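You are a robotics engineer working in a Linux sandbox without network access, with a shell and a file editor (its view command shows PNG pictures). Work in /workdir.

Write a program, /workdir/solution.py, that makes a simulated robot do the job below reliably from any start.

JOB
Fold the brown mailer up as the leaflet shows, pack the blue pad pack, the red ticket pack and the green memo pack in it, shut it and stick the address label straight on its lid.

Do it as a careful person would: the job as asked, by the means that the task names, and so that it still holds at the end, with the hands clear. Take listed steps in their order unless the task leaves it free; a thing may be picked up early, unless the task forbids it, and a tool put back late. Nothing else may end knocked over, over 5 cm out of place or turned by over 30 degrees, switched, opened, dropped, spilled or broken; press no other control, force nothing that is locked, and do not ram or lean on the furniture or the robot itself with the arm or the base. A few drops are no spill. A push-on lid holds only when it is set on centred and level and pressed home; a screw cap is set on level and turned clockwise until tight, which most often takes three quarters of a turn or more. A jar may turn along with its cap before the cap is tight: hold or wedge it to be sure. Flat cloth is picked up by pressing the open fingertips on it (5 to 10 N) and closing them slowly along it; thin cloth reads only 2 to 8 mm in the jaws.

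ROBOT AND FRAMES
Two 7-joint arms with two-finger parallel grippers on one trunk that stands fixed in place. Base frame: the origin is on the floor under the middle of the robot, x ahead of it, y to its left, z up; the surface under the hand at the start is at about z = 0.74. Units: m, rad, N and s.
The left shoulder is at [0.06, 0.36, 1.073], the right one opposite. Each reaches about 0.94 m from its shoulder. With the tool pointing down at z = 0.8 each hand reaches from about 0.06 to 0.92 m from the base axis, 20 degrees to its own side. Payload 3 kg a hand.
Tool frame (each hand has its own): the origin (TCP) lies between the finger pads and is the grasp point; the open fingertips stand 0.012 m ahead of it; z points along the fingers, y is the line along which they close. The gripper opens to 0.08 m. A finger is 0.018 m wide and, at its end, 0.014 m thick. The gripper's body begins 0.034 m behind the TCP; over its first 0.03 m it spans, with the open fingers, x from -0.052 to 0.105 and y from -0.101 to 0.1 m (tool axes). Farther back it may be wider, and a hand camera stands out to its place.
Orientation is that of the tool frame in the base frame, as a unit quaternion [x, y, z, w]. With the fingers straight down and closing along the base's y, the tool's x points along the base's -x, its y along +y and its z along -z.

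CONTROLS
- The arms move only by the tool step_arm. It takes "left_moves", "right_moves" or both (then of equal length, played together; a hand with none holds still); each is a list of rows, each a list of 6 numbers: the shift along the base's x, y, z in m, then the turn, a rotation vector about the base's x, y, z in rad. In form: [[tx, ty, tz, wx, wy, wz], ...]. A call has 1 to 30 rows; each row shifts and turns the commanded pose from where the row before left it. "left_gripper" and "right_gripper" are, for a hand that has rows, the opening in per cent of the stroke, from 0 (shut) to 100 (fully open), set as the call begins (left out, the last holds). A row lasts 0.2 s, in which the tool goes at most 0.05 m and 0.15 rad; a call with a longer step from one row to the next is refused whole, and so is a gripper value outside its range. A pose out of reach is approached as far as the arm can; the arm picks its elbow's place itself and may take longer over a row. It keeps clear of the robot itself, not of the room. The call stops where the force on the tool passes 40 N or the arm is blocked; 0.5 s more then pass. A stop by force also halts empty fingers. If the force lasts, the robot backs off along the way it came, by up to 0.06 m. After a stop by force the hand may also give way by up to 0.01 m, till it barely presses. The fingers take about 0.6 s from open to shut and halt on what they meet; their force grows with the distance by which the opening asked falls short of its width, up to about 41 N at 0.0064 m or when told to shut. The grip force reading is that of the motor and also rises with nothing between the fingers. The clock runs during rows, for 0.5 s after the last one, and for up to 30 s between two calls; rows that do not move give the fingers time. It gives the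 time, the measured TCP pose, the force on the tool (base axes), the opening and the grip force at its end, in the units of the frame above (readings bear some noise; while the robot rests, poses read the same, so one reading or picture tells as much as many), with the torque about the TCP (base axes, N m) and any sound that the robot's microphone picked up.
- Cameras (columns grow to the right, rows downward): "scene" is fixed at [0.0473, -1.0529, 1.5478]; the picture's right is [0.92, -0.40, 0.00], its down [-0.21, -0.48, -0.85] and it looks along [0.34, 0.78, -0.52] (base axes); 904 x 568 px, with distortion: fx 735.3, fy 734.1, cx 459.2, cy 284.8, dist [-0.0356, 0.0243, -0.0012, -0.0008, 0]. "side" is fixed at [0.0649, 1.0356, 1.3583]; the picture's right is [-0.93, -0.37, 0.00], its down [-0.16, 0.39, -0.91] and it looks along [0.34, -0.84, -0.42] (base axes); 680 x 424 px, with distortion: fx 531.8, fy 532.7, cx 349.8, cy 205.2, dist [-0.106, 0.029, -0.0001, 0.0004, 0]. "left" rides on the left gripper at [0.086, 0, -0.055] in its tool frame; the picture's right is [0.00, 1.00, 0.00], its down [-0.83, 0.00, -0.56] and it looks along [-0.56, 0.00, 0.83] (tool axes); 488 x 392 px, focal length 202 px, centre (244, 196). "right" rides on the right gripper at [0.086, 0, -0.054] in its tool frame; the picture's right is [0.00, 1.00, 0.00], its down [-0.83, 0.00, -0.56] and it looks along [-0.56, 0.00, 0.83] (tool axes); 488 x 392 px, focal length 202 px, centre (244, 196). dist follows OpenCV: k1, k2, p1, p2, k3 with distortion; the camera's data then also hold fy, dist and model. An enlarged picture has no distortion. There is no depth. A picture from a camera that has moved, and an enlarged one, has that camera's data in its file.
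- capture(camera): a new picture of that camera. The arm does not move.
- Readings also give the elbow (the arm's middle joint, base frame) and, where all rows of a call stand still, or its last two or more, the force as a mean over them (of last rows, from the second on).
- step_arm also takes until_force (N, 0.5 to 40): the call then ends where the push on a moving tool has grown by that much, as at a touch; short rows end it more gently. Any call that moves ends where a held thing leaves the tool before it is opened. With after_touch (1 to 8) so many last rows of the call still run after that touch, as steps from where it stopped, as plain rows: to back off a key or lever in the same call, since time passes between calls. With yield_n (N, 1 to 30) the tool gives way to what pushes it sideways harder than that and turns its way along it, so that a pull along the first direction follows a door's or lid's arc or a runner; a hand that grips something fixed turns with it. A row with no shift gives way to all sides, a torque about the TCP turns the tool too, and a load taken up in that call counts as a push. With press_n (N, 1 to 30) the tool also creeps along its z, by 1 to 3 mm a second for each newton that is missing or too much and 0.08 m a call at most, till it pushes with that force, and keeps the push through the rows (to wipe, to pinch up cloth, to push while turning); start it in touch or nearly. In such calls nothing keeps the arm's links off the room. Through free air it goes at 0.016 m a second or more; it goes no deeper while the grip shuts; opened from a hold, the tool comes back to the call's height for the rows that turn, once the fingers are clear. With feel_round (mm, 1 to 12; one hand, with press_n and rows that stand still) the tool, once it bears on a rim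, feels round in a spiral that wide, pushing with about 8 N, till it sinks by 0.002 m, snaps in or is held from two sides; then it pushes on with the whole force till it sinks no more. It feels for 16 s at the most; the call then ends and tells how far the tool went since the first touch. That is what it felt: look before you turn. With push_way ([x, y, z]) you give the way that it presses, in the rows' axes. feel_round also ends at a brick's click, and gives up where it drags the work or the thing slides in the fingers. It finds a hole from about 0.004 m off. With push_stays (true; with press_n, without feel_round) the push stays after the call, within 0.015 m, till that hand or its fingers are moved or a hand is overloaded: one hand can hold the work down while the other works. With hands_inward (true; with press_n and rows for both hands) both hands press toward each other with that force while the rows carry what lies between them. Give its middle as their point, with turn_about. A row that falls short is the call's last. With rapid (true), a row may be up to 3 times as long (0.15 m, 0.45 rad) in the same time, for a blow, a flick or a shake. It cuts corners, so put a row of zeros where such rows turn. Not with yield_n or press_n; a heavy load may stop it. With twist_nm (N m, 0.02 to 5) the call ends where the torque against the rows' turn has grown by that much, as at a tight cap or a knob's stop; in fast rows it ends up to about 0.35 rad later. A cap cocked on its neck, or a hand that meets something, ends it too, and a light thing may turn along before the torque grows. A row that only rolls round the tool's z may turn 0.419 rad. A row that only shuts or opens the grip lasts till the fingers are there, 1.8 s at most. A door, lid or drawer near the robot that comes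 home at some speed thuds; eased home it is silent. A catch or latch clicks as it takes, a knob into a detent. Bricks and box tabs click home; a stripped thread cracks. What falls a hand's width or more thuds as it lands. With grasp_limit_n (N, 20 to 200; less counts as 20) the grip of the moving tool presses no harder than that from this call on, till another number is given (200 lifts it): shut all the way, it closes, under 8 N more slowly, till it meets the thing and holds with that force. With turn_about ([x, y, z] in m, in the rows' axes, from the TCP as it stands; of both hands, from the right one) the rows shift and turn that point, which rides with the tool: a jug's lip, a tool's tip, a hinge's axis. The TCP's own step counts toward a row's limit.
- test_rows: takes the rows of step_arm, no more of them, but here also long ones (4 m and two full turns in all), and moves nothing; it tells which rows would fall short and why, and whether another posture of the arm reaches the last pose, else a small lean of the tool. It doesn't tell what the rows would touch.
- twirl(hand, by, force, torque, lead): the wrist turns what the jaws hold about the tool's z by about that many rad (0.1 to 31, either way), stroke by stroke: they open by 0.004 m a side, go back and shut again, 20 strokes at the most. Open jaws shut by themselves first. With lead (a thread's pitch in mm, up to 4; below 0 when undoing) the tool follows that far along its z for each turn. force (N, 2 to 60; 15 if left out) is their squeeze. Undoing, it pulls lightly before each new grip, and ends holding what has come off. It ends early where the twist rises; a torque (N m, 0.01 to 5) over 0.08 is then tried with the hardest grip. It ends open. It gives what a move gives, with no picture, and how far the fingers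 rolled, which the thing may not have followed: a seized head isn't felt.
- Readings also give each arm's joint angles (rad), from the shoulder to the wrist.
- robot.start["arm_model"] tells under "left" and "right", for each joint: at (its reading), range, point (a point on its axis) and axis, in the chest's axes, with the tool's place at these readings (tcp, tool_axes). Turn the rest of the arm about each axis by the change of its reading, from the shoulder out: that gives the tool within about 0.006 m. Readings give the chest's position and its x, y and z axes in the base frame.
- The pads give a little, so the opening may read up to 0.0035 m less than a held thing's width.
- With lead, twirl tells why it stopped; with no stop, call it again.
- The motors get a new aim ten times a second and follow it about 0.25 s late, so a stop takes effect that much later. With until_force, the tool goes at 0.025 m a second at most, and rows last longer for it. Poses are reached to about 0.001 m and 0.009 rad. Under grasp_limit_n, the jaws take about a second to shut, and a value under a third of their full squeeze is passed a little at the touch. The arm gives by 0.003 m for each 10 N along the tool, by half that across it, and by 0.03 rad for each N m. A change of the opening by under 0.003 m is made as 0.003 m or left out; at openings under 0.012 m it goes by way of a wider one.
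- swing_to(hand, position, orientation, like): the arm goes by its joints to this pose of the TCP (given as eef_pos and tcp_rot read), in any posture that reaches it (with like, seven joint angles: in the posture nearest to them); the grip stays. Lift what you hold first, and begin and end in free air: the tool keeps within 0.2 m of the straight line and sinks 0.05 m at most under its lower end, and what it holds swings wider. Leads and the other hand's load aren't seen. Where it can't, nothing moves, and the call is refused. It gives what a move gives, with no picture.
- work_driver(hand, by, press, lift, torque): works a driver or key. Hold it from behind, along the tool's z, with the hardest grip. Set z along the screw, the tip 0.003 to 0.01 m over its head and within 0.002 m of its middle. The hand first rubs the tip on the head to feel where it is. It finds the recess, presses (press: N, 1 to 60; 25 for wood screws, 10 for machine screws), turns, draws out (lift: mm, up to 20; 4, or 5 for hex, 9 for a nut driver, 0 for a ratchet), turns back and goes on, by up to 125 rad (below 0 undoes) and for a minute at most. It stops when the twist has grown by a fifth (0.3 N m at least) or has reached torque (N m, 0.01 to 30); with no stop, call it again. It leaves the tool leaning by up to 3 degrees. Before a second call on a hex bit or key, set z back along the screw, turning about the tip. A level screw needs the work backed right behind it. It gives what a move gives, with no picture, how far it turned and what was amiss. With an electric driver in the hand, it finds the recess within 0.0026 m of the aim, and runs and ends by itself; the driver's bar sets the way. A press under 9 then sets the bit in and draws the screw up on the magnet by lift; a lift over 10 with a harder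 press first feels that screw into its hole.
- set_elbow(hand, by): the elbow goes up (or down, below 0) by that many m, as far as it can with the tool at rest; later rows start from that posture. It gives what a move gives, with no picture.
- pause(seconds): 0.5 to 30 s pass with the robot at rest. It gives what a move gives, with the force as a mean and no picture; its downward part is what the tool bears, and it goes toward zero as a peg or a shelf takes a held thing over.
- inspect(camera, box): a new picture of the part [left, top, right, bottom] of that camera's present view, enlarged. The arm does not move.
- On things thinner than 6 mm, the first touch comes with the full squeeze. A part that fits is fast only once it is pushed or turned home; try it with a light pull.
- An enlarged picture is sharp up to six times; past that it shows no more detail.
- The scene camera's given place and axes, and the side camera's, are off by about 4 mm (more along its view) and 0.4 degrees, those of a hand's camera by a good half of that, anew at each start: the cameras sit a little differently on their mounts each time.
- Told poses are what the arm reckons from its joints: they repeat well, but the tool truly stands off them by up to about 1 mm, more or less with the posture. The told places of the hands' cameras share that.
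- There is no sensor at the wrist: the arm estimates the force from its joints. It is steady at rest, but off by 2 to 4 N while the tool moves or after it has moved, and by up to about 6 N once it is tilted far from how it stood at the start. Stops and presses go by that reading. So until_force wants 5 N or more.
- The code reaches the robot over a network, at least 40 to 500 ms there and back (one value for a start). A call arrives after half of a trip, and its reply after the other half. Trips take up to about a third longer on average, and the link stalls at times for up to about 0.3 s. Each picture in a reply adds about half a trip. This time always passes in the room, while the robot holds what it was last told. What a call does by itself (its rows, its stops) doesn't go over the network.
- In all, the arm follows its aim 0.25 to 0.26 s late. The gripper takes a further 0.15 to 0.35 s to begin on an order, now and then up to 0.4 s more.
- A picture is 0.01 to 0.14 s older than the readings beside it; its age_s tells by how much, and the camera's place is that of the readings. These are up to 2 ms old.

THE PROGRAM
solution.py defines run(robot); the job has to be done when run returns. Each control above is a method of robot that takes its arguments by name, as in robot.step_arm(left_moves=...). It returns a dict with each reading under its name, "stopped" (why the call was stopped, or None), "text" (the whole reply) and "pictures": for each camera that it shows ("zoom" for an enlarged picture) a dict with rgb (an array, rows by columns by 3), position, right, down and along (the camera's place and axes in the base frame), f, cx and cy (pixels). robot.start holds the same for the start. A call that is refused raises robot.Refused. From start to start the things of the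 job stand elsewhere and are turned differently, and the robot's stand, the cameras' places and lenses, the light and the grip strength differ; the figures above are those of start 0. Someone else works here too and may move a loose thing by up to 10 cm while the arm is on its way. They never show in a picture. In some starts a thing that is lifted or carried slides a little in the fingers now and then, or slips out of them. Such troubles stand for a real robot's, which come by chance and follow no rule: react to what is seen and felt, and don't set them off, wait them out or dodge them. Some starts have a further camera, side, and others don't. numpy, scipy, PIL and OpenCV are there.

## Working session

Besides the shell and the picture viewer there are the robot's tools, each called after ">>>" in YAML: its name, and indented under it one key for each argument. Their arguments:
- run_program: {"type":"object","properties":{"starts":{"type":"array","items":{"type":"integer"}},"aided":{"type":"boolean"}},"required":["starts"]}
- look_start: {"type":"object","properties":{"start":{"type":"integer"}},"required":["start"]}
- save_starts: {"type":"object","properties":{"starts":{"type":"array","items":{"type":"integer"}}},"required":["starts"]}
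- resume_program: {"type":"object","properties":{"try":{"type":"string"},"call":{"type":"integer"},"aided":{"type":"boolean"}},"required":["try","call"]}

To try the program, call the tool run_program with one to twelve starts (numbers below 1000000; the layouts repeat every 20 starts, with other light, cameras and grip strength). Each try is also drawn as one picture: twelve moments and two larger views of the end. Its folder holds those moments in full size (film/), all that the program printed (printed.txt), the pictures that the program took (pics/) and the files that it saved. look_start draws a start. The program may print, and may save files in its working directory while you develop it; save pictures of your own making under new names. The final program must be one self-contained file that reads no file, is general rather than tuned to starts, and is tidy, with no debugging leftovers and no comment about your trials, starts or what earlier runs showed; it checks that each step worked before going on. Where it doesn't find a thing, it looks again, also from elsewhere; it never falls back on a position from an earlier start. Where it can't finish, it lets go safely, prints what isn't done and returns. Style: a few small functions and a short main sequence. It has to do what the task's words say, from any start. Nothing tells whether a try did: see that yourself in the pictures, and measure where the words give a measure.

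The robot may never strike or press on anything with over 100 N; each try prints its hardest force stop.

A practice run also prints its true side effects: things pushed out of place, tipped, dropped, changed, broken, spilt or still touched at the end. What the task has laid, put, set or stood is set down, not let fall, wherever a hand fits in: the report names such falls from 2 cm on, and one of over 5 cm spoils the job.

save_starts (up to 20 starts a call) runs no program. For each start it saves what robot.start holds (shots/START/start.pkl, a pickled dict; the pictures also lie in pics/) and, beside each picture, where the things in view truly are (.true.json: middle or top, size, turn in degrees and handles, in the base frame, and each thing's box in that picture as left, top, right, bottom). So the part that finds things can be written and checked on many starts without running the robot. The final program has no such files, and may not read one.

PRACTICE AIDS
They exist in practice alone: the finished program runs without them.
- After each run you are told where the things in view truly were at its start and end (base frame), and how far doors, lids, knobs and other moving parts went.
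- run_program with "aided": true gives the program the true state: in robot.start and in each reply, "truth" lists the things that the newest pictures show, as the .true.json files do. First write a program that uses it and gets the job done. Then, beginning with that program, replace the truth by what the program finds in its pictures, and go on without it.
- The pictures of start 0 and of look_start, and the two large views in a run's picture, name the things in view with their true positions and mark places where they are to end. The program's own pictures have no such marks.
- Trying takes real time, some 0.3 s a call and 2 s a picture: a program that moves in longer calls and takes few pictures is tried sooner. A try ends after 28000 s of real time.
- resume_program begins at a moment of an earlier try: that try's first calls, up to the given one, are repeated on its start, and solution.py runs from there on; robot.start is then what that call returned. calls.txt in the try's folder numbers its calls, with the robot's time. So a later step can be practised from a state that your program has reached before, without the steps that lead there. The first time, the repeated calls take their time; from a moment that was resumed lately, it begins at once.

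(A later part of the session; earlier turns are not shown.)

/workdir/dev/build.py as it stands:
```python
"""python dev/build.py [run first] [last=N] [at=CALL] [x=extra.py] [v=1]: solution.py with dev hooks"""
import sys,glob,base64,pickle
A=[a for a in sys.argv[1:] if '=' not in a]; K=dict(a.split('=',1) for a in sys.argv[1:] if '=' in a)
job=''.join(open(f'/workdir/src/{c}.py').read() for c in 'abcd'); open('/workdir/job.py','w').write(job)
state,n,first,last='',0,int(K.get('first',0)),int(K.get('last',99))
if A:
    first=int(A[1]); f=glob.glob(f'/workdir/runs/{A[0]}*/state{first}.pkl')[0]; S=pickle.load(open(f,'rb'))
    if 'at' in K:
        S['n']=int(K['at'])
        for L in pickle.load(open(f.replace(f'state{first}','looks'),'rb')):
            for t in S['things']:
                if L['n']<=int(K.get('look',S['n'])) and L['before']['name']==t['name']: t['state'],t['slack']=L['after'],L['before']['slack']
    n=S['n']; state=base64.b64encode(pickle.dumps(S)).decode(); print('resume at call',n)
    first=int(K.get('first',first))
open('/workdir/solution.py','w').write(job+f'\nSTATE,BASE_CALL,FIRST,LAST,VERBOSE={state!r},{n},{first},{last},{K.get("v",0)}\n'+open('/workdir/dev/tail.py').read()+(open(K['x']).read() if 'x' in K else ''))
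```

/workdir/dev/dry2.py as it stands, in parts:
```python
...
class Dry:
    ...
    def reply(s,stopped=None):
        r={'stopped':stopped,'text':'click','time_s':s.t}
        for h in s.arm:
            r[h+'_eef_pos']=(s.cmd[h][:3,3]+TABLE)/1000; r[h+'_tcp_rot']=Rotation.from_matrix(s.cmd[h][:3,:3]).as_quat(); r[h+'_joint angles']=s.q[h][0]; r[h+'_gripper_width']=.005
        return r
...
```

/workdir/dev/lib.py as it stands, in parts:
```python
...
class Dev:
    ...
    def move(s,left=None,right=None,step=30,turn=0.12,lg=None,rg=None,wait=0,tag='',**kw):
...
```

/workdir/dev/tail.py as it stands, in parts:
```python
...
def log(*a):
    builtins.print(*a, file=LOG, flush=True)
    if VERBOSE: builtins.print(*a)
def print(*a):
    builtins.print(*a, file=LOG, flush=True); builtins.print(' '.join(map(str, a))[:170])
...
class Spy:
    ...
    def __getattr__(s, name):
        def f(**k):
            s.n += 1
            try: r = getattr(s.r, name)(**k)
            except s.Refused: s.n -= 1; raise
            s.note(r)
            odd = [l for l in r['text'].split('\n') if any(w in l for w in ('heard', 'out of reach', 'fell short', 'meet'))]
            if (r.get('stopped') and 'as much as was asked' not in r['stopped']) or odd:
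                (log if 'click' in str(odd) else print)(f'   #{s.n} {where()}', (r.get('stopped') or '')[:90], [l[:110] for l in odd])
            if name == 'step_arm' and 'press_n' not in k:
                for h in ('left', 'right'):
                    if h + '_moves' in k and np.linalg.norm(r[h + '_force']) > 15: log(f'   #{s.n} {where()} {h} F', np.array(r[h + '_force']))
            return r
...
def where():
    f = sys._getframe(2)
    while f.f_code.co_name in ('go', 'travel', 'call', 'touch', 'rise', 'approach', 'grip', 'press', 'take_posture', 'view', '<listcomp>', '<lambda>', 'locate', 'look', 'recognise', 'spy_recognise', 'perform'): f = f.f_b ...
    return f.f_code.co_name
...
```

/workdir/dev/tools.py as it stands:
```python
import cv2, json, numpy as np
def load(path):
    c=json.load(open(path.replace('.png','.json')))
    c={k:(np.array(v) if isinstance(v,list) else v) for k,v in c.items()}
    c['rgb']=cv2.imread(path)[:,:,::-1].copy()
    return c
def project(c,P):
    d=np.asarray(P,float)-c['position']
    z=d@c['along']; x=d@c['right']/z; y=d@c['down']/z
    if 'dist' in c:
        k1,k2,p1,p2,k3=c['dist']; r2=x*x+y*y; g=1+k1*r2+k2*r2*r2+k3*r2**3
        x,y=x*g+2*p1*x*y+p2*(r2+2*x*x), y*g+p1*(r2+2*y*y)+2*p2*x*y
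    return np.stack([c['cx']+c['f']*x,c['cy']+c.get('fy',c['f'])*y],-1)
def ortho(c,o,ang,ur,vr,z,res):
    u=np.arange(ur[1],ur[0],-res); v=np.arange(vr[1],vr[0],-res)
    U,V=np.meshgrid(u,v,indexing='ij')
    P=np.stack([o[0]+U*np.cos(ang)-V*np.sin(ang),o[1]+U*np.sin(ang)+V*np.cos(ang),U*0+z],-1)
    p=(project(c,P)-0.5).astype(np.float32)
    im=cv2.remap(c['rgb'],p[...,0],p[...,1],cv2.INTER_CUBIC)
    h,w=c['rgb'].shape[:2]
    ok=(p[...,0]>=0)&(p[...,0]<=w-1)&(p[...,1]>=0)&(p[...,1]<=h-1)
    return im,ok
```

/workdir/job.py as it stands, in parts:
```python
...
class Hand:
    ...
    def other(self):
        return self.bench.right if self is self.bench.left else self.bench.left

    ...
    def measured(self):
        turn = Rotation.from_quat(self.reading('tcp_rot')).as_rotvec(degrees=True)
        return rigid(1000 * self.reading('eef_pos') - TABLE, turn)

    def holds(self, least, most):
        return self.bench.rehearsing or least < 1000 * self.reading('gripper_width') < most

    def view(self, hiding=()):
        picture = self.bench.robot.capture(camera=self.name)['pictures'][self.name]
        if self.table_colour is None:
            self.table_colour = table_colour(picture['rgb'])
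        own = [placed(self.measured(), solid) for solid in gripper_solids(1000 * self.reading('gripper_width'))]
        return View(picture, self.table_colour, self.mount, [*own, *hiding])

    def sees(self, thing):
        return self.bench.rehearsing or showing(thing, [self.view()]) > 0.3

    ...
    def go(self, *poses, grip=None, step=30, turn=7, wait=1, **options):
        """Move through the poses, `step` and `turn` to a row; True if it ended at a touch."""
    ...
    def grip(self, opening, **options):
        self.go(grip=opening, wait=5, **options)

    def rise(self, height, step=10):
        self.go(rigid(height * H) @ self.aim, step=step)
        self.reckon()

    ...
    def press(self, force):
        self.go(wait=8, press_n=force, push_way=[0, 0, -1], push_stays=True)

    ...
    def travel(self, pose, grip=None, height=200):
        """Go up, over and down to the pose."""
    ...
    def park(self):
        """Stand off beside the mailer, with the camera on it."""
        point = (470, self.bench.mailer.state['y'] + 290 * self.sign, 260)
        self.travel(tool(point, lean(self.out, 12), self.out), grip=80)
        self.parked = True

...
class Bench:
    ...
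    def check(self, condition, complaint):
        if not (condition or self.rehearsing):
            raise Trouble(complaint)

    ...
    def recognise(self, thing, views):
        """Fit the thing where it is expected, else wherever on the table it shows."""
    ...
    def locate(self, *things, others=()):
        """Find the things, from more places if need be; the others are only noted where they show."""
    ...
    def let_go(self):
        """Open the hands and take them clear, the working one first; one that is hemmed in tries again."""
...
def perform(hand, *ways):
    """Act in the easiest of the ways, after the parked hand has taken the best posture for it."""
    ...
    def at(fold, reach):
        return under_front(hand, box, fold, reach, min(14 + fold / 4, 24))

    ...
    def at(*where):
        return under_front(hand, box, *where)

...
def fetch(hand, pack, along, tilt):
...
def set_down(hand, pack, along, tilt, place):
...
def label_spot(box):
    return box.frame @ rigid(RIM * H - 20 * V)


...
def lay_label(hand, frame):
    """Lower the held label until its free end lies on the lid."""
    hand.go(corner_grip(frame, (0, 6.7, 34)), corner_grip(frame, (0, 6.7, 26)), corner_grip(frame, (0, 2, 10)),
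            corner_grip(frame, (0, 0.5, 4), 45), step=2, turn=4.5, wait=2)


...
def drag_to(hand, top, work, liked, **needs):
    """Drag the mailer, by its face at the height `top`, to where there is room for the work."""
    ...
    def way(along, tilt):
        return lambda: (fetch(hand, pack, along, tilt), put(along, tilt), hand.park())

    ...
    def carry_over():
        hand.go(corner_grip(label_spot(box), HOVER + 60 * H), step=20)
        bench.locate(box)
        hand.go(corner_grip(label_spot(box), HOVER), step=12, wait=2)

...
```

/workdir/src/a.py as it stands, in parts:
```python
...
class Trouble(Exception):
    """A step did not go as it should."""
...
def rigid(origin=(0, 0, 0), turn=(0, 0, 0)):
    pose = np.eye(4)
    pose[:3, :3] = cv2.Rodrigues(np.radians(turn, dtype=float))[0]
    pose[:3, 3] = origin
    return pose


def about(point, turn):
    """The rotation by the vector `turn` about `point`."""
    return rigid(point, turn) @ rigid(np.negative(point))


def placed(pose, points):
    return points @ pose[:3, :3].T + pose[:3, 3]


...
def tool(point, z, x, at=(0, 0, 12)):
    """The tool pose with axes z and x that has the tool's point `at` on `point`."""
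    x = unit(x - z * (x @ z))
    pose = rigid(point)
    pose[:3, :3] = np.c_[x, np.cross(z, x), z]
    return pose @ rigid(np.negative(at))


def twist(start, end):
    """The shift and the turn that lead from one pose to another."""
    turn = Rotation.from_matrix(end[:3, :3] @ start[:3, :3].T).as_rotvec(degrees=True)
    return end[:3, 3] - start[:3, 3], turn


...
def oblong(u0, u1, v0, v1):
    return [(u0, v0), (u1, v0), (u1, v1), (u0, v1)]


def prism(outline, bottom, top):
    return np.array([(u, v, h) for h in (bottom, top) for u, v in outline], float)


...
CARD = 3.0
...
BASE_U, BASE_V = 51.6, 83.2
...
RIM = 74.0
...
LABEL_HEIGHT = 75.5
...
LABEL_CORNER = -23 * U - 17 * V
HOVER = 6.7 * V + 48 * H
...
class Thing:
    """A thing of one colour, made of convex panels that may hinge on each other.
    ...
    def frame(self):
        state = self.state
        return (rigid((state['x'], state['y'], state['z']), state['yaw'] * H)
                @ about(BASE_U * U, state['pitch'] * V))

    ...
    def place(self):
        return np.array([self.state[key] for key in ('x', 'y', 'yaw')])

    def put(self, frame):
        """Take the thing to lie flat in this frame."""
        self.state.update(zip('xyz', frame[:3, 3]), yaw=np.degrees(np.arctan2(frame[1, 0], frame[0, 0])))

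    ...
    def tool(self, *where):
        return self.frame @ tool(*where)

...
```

>>> resume_program:
  try: "088_start24"
  call: 303
  aided: true

```text
start 24: the program ran to its end; ended at 868 s after 72 calls; force stops 1, the hardest at 42 N; side effects: none; picture: runs/089_start24/film.png
truly, at the start (base frame, m): brown mailer middle [0.526, 0.002, 0.741], turned -77.0 degrees; blue pad pack middle [0.634, 0.336, 0.748], turned -149.0 degrees; brown mailer inside top [0.529, 0.003, 0.743], turned -77.0 degrees; red ticket pack middle [0.63, 0.238, 0.748], turned 179.0 degrees; green memo pack middle [0.443, 0.35, 0.748], turned -125.0 degrees; address label middle [0.632, -0.226, 0.816], turned -82.0 degrees; brown mailer right front ear middle [0.466, -0.117, 0.741], turned to -0.0 degrees (shut 90.0, open 0.0); brown mailer front wall middle [0.441, -0.017, 0.741], turned to 0.0 degrees (shut 90.0, open 0.0); brown mailer right outer wall middle [0.553, -0.114, 0.741], turned to -0.0 degrees (shut 90.0, open 0.0); brown mailer right wall top middle [0.562, -0.151, 0.741], turned to -0.0 degrees (shut 90.0, open 0.0); brown mailer left inner wall middle [0.481, 0.193, 0.741], turned to -0.0 degrees (shut 90.0, open 0.0); brown mailer right inner wall middle [0.57, -0.188, 0.741], turned to -0.0 degrees (shut 90.0, open 0.0); brown mailer right back ear middle [0.632, -0.078, 0.741], turned to 0.0 degrees (shut 90.0, open 0.0); brown mailer back wall middle [0.61, 0.022, 0.741], turned to -0.0 degrees (shut 90.0, open 0.0); brown mailer left wall top middle [0.49, 0.156, 0.741], turned to -0.0 degrees (shut 90.0, open 0.0); brown mailer left front ear middle [0.419, 0.083, 0.741], turned to -0.0 degrees (shut 90.0, open 0.0)
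truly, at the end (base frame, m): brown mailer middle [0.5, -0.029, 0.741], turned -90.0 degrees; blue pad pack middle [0.5, -0.031, 0.751], turned -89.0 degrees; brown mailer inside top [0.504, -0.029, 0.743], turned -90.0 degrees; red ticket pack middle [0.5, -0.027, 0.767], turned -89.0 degrees; green memo pack middle [0.501, -0.028, 0.783], turned -90.0 degrees; address label middle [0.632, -0.226, 0.816], turned -82.0 degrees; brown mailer right lid wing middle [0.579, -0.101, 0.861], turned to 90.1 degrees (shut 90.0, open 0.0); brown mailer right wall top middle [0.499, -0.109, 0.813], turned to 89.4 degrees (shut 90.0, open 0.0); brown mailer left lid wing middle [0.58, 0.042, 0.861], turned to 90.6 degrees (shut 90.0, open 0.0); brown mailer left wall top middle [0.5, 0.051, 0.813], turned to 88.3 degrees (shut 90.0, open 0.0); brown mailer right outer wall middle [0.499, -0.112, 0.777], turned to 89.6 degrees (shut 90.0, open 0.0); brown mailer right front ear middle [0.47, -0.109, 0.776], turned to 89.7 degrees (shut 90.0, open 0.0); brown mailer left outer wall middle [0.5, 0.055, 0.777], turned to 89.6 degrees (shut 90.0, open 0.0); brown mailer right inner wall middle [0.499, -0.105, 0.778], turned to 90.0 degrees (shut 90.0, open 0.0); brown mailer left front ear middle [0.471, 0.051, 0.776], turned to 89.5 degrees (shut 90.0, open 0.0); brown mailer right back ear middle [0.528, -0.109, 0.776], turned to 89.9 degrees (shut 90.0, open 0.0)
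truly, parts that move: brown mailer right front ear turns from 90 (shut) to 0 (open) degrees: -0 at the start, -10.2 to 156.9 on the way, 89.7 at the end; brown mailer front wall turns from 90 (shut) to 0 (open) degrees: 0 at the start, 0 to 140 on the way, 89.4 at the end; brown mailer right outer wall turns from 90 (shut) to 0 (open) degrees: -0 at the start, -0 to 90.4 on the way, 89.6 at the end; brown mailer right wall top turns from 90 (shut) to 0 (open) degrees: -0 at the start, -0.5 to 99.2 on the way, 89.4 at the end; brown mailer left inner wall turns from 90 (shut) to 0 (open) degrees: -0 at the start, -0 to 117.4 on the way, 91.1 at the end; brown mailer right inner wall turns from 90 (shut) to 0 (open) degrees: -0 at the start, -0 to 111.5 on the way, 90 at the end; brown mailer right back ear turns from 90 (shut) to 0 (open) degrees: 0 at the start, -17 to 166.7 on the way, 89.9 at the end; brown mailer back wall turns from 90 (shut) to 0 (open) degrees: -0 at the start, -0 to 143.9 on the way, 89.3 at the end
122.5 [ 470.3 -324.6  271.7]
#319 travel L [-1.3 -0.4  0.6] R [-1.  -0.4 -0.7] z 271.9 [ 470.5 -324.2  271.6]
#330 travel L [-0.7  0.1  0.8] R [-2.7 -1.4 20.9] z 56.8 [ 492.7 -122.4   82.1]
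#333 fetch L [-1.1 -1.2  0.8] R [-3.4 -1.4 21. ] z 20.4 [ 492.7 -122.3   82.1]
#334 fetch L [-2.4 -0.9  4.5] R [-3.1 -1.4 22.5] z 20.5 [ 492.7 -122.4   82. ]
#335 fetch L [-1.1 -2.1 -0.6] R [-3.7 -1.5 23.3] z 50.1 [ 492.8 -122.3   82. ]
#336 travel L [ 0.4 -0.2 -1.2] R [-3.2 -1.8 23.2] z 77.8 [ 492.6 -122.    82. ]
#337 stow L [-0.7  0.6 -0.4] R [-3.1 -1.5 22.8] z 138.7 [ 492.7 -122.    82. ]
#338 stow L [ 0.4 -0.4  2.1] R [-2.8 -1.4 22.8] z 51.7 [ 492.7 -122.    82. ]
#339 grip L [ 0.2 -0.6  2.4] R [-2.7 -1.8 22.1] z 51.6 [ 492.7 -122.1   81.9]
#340 stow L [-0.5  0.3 -0.6] R [-2.5 -2.  21.5] z 157.5 [ 492.7 -122.1   81.9]
#342 travel L [-0.7 -1.   0.7] R [-3.7 -2.5 22.8] z 272.1 [ 492.8 -122.4   81.7]
#345 travel L [-0.7 -0.1 -1. ] R [-3.1  0.  22.3] z 55.6 [ 492.9 -122.3   81.7]
#348 fetch L [-1.7  0.2  0.8] R [-3.2 -0.6 22.3] z 20.7 [ 493.  -122.3   81.7]
#349 fetch L [-0.7  0.1  0.5] R [-3.3 -0.5 22.4] z 20.2 [ 493.  -122.3   81.7]
#350 fetch L [-1.3 -0.2 -1. ] R [-3.2 -0.6 22.1] z 50.5 [ 493.  -122.3   81.7]
#351 travel L [1.5 1.3 0.3] R [-2.8 -1.1 22. ] z 62.2 [ 493.  -122.3   81.6]
#352 stow L [ 0.4  0.7 -0.3] R [-3.2 -1.1 21.1] z 133.8 [ 493.1 -122.4   81.6]
#353 stow L [-1.  -0.4  4. ] R [-3.  -0.6 20.9] z 51.2 [ 493.1 -122.4   81.6]
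#354 grip L [-0.3 -0.1  5.4] R [-3.3  0.2 21.3] z 51.0 [ 493.1 -122.4   81.5]
#355 stow L [0.3 0.6 0.8] R [-3.4 -1.1 22.1] z 140.7 [ 493.2 -122.5   81.4]
#357 travel L [-0.5 -1.7  0.3] R [-4.3 -0.9 22.5] z 271.2 [ 493.2 -122.3   81.3]
#361 travel L [-0.6 -1.   1.1] R [-4.  -1.5 22.7] z 56.8 [ 493.2 -122.3   81.2]
#364 fetch L [-0.6 -1.8  2.2] R [-3.6 -1.6 22.7] z 19.6 [ 493.3 -122.2   81.2]
#365 fetch L [-1.1 -1.4  1.5] R [-3.5 -1.7 22.6] z 19.9 [ 493.3 -122.2   81.2]
#366 fetch L [-1.3 -0.2 -0.9] R [-3.4 -1.6 22.3] z 49.6 [ 493.3 -122.2   81.2]
#367 travel L [-0.9 -0.7  0.6] R [-4.5 -1.2 22.7] z 50.2 [ 493.3 -122.4   80.9]
#368 stow L [-0.3  1.   0.2] R [-3.3 -1.2 22.1] z 133.8 [ 493.3 -122.3   80.9]
#369 stow L [-0.4 -1.3  3.3] R [-2.9 -1.8 21.9] z 57.4 [ 493.4 -122.3   80.9]
#370 grip L [ 0.3 -1.5  5. ] R [-2.8 -1.4 21.8] z 57.6 [ 493.4 -122.3   80.8]
#371 stow L [-0.1  0.   1.6] R [-3.1 -1.3 21.9] z 131.5 [ 493.4 -122.3   80.8]
#373 travel L [ 0.2 -0.5  1.6] R [-3.5 -1.2 22.3] z 273.2 [ 493.4 -122.2   80.7]
END #375 868s cpu 8
```

```bash
cd /workdir && export OMP_NUM_THREADS=1 OPENBLAS_NUM_THREADS=1 && python - <<'E'
import sys; sys.path.insert(0,'dev'); from sub import sub
sub('b',"""        self.parked = False
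        self.aim = self.measured()
""","""        self.parked = self.has_label = False
        self.push = None
        self.aim = self.measured()
""")
sub('b',"""        poses, self.parked = poses or (self.aim,), False
""","""        poses, self.parked, self.push = poses or (self.aim,), False, None
""")
sub('b',"""                self.aim, why = self.measured(), reply['stopped'] or 'out of reach'
                if 'as much as was asked' in why or ('force' in why and 'until_force' in options) or 'press_n' in options:
                    return True
                if 'left the tool' not in why:
                    raise Trouble(f'{self.name} hand: {why}')
                nearest = min(range(batch[0][0], batch[-1][0] + 1),
                              key=lambda i: np.linalg.norm(poses[i][:3, 3] - self.aim[:3, 3]))
                return self.go(*poses[nearest:], step=step, turn=turn, wait=wait, **options)
        self.aim = poses[-1]
        return False
""","""                if self.touched(reply['stopped'] or 'out of reach', options):
                    return True
                nearest = min(range(batch[0][0], batch[-1][0] + 1),
                              key=lambda i: np.linalg.norm(poses[i][:3, 3] - self.aim[:3, 3]))
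                return self.go(*poses[nearest:], grip=grip, step=step, turn=turn, wait=wait, **options)
        self.aim = poses[-1]
        return False

    def touched(self, why, options):
        \"\"\"After a stop: True if the move has met what it was feeling for, False if it may go on.

        A stop by force ends the other hand's push. That is renewed, but only once.
        \"\"\"
        self.aim, other = self.measured(), self.other
        overload = 'passed its limit' in why
        if overload and other.push:
            other.aim = other.measured()
            other.press(other.push)
            other.push, self.bench.last_moved = None, self
            if f'({other.name} hand)' in why:
                return False
        if 'as much as was asked' in why or 'press_n' in options or (overload and 'until_force' in options):
            return True
        if 'left the tool' not in why:
            raise Trouble(f'{self.name} hand: {why}')
        return False
""")
sub('b',"""        self.go(wait=8, press_n=force, push_way=[0, 0, -1], push_stays=True)
""","""        self.go(wait=8, press_n=force, push_way=[0, 0, -1], push_stays=True)
        self.push = force
""")
sub('c',"""                if not hand.parked:
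                    if attempt > 1:""","""                if not (hand.parked or hand.has_label):
                    if attempt > 1:""")
sub('c','''"""Open the hands and take them clear, the working one first; one that is hemmed in tries again."""''',
 '''"""Open the hands and take them clear, the working one first; one that is hemmed in tries again.

        A hand that carries the label keeps it, since it can't be put down anywhere else.
        """''')
sub('c',"""    hand.grip(pack.width + 8)
    hand.go(at(110), step=12)
    pack.put(box.frame @ rigid(floor * H, 90 * H))
""","""    pack.put(box.frame @ rigid(floor * H, 90 * H))
    hand.grip(pack.width + 8)
    hand.go(at(110), step=12)
""")
sub('c',"""        self.locate(self.mailer, others=self.loose_packs)
""","""        \"\"\"Find the mailer and the loose packs; one that shows between its walls has got in already.\"\"\"
        self.locate(self.mailer, others=self.loose_packs)
        for pack in self.loose_packs:
            if (np.abs(placed(np.linalg.inv(self.mailer.frame), pack.frame[:3, 3])[:2]) < (BASE_U, BASE_V)).all():
                pack.state['z'] = CARD
""")
sub('c','''    bench, frame = hand.bench, label_spot(box)
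    hand.other.travel(frame @ tool(85 * V + 115 * H, -H, V), 80)
    wanted = frame @ rigid(HOVER)
    for _ in range(0 if bench.rehearsing else 4):
        hanging = Thing(label.name, label.colour, label.panels)
        hanging.put(wanted)
        hanging.state['slope'] = 33
        hanging.slack.update(z=3, pitch=4, slope=5)
        bench.check(bench.recognise(hanging, [hand.other.view()]), 'the label is not in the fingers')
        found = rigid((*hanging.place[:2], wanted[2, 3]), hanging.state['yaw'] * H)
        shift, turn = twist(found, wanted)
''','''    frame = label_spot(box)
    wanted = frame @ rigid(HOVER, -LAYING_TURN * H)
    hand.other.travel(frame @ tool(85 * V + 115 * H, -H, V), 80)
    for _ in range(0 if hand.bench.rehearsing else 4):
        found = hanging_label(hand.other, label, wanted)
        shift, turn = twist(found, wanted)
''')
sub('c','''def straighten_label(hand, label, box):''','''def hanging_label(viewer, label, expected):
    """The frame of the label in the other hand, judged by its free half."""
    hanging = Thing(label.name, label.colour, label.panels)
    hanging.put(expected)
    hanging.state['slope'] = LABEL_SAG
    hanging.slack.update(z=1, slope=2)
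    held_half = placed(expected @ about(LABEL_CORNER, -LABEL_SAG * U), prism(oblong(-70, 70, -110, -8), 0, 1))
    for _ in range(3):
        if viewer.bench.recognise(hanging, [viewer.view([held_half])]):
            return rigid((*hanging.place[:2], expected[2, 3]), hanging.state['yaw'] * H)
        viewer.rise(20)
    raise Trouble('the label is not in the fingers')


def straighten_label(hand, label, box):''')
sub('a',"""LABEL_HEIGHT = 75.5
""","""LABEL_HEIGHT, LABEL_SAG, LAYING_TURN = 75.5, 33, 1.0
""")
sub('d','''    def way(along, tilt):
        return lambda: (fetch(hand, pack, along, tilt), put(along, tilt), hand.park())

    perform(hand, *[way(along, tilt) for tilt in (15, 0, -15) for along in (U, -U)])
''','''    def move(along, tilt):
        fetch(hand, pack, along, tilt)
        origin = dict(pack.state)
        try:
            put(along, tilt)
        except Trouble:
            if is_held(hand, pack):
                hand.rise(110)
                set_down(hand, pack, along, tilt, origin)
            raise
        hand.park()

    perform(hand, *[partial(move, along, tilt) for tilt in (15, 0, -15) for along in (U, -U)])
''')
sub('d','''"""Pick the pack up, with whichever grip is easiest, and `put(along, tilt)` it somewhere."""''','''"""Pick the pack up, with whichever grip is easiest, and `put(along, tilt)` it somewhere, or else back."""''')
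sub('a',"from copy import copy\n","from copy import copy\nfrom functools import partial\n")
sub('c','''def check_held(hand, pack):
    hand.bench.check(hand.holds(pack.width - 6, pack.width + 3), f'the {pack.name} is not in the fingers')
''','''def is_held(hand, pack):
    return hand.holds(pack.width - 6, pack.width + 3)


def check_held(hand, pack):
    hand.bench.check(is_held(hand, pack), f'the {pack.name} is not in the fingers')
''')
sub('d','''        lay_label(hand, frame)
        label.put(label_spot(box))
''','''        lay_label(hand, frame)
        label.put(label_spot(box))
        hand.has_label = False
''')
sub('d','''        bench.check(not helper.sees(label), 'the label stays on its feeder')
        carry_over()
        perform(helper, lay)

    if label.state['z'] < LABEL_HEIGHT:
        return
    bench.locate(box, label)
    apron = placed(label.frame, prism(oblong(-140, 0, -200, 60), 0, 0))
    drag_to(helper, RIM, lambda: (carry_over(), lay_label(hand, label_spot(box))), (500, 0), keep_off=[apron])
    perform(hand, bring)
''','''        bench.check(not helper.sees(label), 'the label stays on its feeder')
        hand.has_label = True
        stick()

    if hand.has_label:
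        stick()
    elif label.state['z'] == LABEL_HEIGHT:
        bench.locate(box, label)
        apron = placed(label.frame, prism(oblong(-140, 0, -200, 60), 0, 0))
        drag_to(helper, RIM, lambda: (carry_over(), lay_label(hand, label_spot(box))), (500, 0), keep_off=[apron])
        perform(hand, bring)
''')
sub('d','''    def bring():
        peel''','''    def stick():
        carry_over()
        perform(helper, lay)

    def bring():
        peel''')
sub('d','''            print('not done:', ''','''            bench.right.has_label = False
            bench.let_go()
            print('not done:', ''')
E
grep -h -o "stopped in row [0-9]* ([a-z]* hand): [^;]*" runs/0[5-8]*/printed.txt runs/0[5-8]*/log.txt | sed 's/row [0-9]*//; s/[0-9]* N/N/' | cut -c1-125 | sort | uniq -c | sort -rn | head -12; sed -n '/== 4/,/== 5/p' runs/088_start26/log.txt | cut -c1-170; sed -n '200,222p' runs/088_start26/calls.txt | tr '\n' ';'; grep -c lock_side runs/08[68]*/log.txt
```

```text
     29 stopped in  (left hand): the force on the tool passed its limit at N (the readings []
     26 stopped in  (left hand): the held thing left the tool
     25 stopped in  (left hand): the force on the tool passed its limit at N (the readings are from after the stop)
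     23 stopped in  (right hand): the held thing left the tool
     14 stopped in  (left hand): the force on the tool passed its limit at N (the reading []
      6 stopped in  (right hand): the force on the tool passed its limit at N (the readings are from after the stop)
      4 stopped in  (right hand): the force on the tool passed its limit at N (the reading []
      4 stopped in  (left hand): the force on the tool passed its limit at N (the readings are from after the stop) (hand on the othe
      2 stopped in  (right hand): the force on the tool passed its limit at N (the readin []
      2 stopped in  (left hand): the force on the tool passed its limit at N (the readings ['heard: click']
      1 stopped in  (right hand): the force on the tool passed its limit at N (the reading ['heard: click']
      1 stopped in  (left hand): the force on the tool passed its limit at N (the reading ['heard: click']
== 4 close the left side #155 371s cpu 34
 #157 371s locate_all brown [455.9 168.8   7.4] q0.90 s0.88 err[-1.1 -0.2  0.4] lbe=0/-9 rbe=0/-9
 #157 371s locate_all blue [695.2 398.8  45.1] q0.92 s0.67 err[-3.8  0.8  0.1]
 #157 371s locate_all red [438.1 452.9  -0.2] q0.94 s0.58 err[-2.9  2.9  0.8]
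 #157 371s locate_all green [563.8 421.4  47.7] q0.96 s0.75 err[-2.2 -0.6 -0.3]
  place [498.   16.   -7.5]
 #161 379s hold_front brown [456.1 167.9   7.4] q0.90 s0.59 err[-0.9 -1.1  0.4] lbe=0/-9 rbe=0/-9
 #168 393s action brown [496.5  17.3  -7.1] q0.90 s0.75 err[-1.5 -0.7 -0.1] rbe=0/-9
 #179 425s crease brown [496.3  17.2  -7.1] q0.98 s0.79 err[-1.7 -0.8 -0.1] back=70/72 lbe=90 rbe=0/-8
 #186 448s crease brown [496.   17.3  -7. ] q0.98 s0.79 err[-2.  -0.7 -0. ] lfe=90/92 rbe=0/-8
   #208 lock_side stopped in row 5 (left hand): the held thing left the tool; the commanded pose is now the  []
   #210 lock_side stopped in row 5 (left hand): the held thing left the tool; the commanded pose is now the  []
   #215 lock_side stopped in row 3 (left hand): the force on the tool passed its limit at 55 N (the readings []
   #217 lock_side  ['heard: click']
== 5 close the right side #224 542s cpu 39
200 493.6 s step_arm;201 494.8 s step_arm;202 497.1 s step_arm;203 498.4 s step_arm;204 500.6 s step_arm;205 501.9 s step_arm;206 504.2 s step_arm;207 505.5 s step_arm;208 507.5 s step_arm;209 508.9 s step_arm;210 510.5 s step_arm;211 512.0 s step_arm;212 513.5 s step_arm;213 515.5 s step_arm;214 518.0 s step_arm;215 519.2 s step_arm;216 521.7 s step_arm;217 524.1 s step_arm;218 527.4 s step_arm;219 529.3 s step_arm;220 530.7 s step_arm;221 534.6 s step_arm;222 537.3 s step_arm;runs/086_start21/log.txt:4
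runs/086_start27/log.txt:3
runs/086_start30/log.txt:5
runs/086_start33/log.txt:3
runs/088_start22/log.txt:5
runs/088_start23/log.txt:4
runs/088_start24/log.txt:3
runs/088_start25/log.txt:4
runs/088_start26/log.txt:5
runs/088_start47/log.txt:2
```

```bash
cd /workdir && export OMP_NUM_THREADS=1 OPENBLAS_NUM_THREADS=1 && python - <<'E'
s=open('dev/tail.py').read()
s=s.replace("            if name == 'step_arm' and 'press_n' not in k:","            elif r.get('stopped'): log(f'   #{s.n} {where()} touch', [round(float(np.linalg.norm(r[h + '_force']))) for h in ('left', 'right')], r['stopped'][:100] if s.n < 60 else '')\n            if name == 'step_arm' and 'press_n' not in k:")
open('dev/tail.py','w').write(s)
E
python dev/build.py && cd dev && timeout 300 python dryall.py "[3]" 2>&1 | tail -8
```

```text
Traceback (most recent call last):
  File "/workdir/dev/dryall.py", line 45, in <module>
    for o in P.imap(one,eval(sys.argv[1])): print(o,flush=True)
             ~~~~~~^^^^^^^^^^^^^^^^^^^^^^^
TypeError: believe.<locals>.<lambda>() takes 1 positional argument but 2 were given
```

```bash
cd /workdir && export OMP_NUM_THREADS=1 OPENBLAS_NUM_THREADS=1 && grep -n "lambda" dev/*.py | grep -i "view" | cut -c1-220; sed -i 's/Hand.view *= *lambda \([a-z]*\):/Hand.view=lambda \1,*a:/' dev/dry*.py dev/sim.py; cd dev && timeout 300 python dryall.py "[3]" 2>&1 | tail -8
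```

```text
dev/dry2.py:51:    Bench.look=locate; Hand.holds=lambda *a:True; Hand.view=lambda s:None; job.showing=lambda t,*a:t.colour!='white'; Bench.recognise=lambda s,t,v:True
dev/e_roll1.py:17:    d.view=dict(centre=(0,-110,80)); rep=lambda *t:d.angles(tag=str(t))
dev/e_roll2.py:14:    d.view=dict(centre=(0,-110,70)); rep=lambda *t:d.angles(tag=str(t))
dev/tail.py:39:    while f.f_code.co_name in ('go', 'travel', 'call', 'touch', 'rise', 'approach', 'grip', 'press', 'take_posture', 'view', '<listcomp>', '<lambda>', 'locate', 'look', 'recognise', 'spy_recognise', 'perfo
== 3 t=1119 bawa(402,4,-8) SV11:r hold_front lesi(438,-20,0) GAP8:l lock_side risi(498,136,-8) riwi(522,-8,15) MAST215
```

```bash
cd /workdir && export OMP_NUM_THREADS=1 OPENBLAS_NUM_THREADS=1 && python - <<'E'
import sys; sys.path.insert(0,'dev'); from sub import sub
sub('c',"def at(height, aside=0):","def at(height, aside=2):")
E
python dev/build.py
```

```text
(no output)
```

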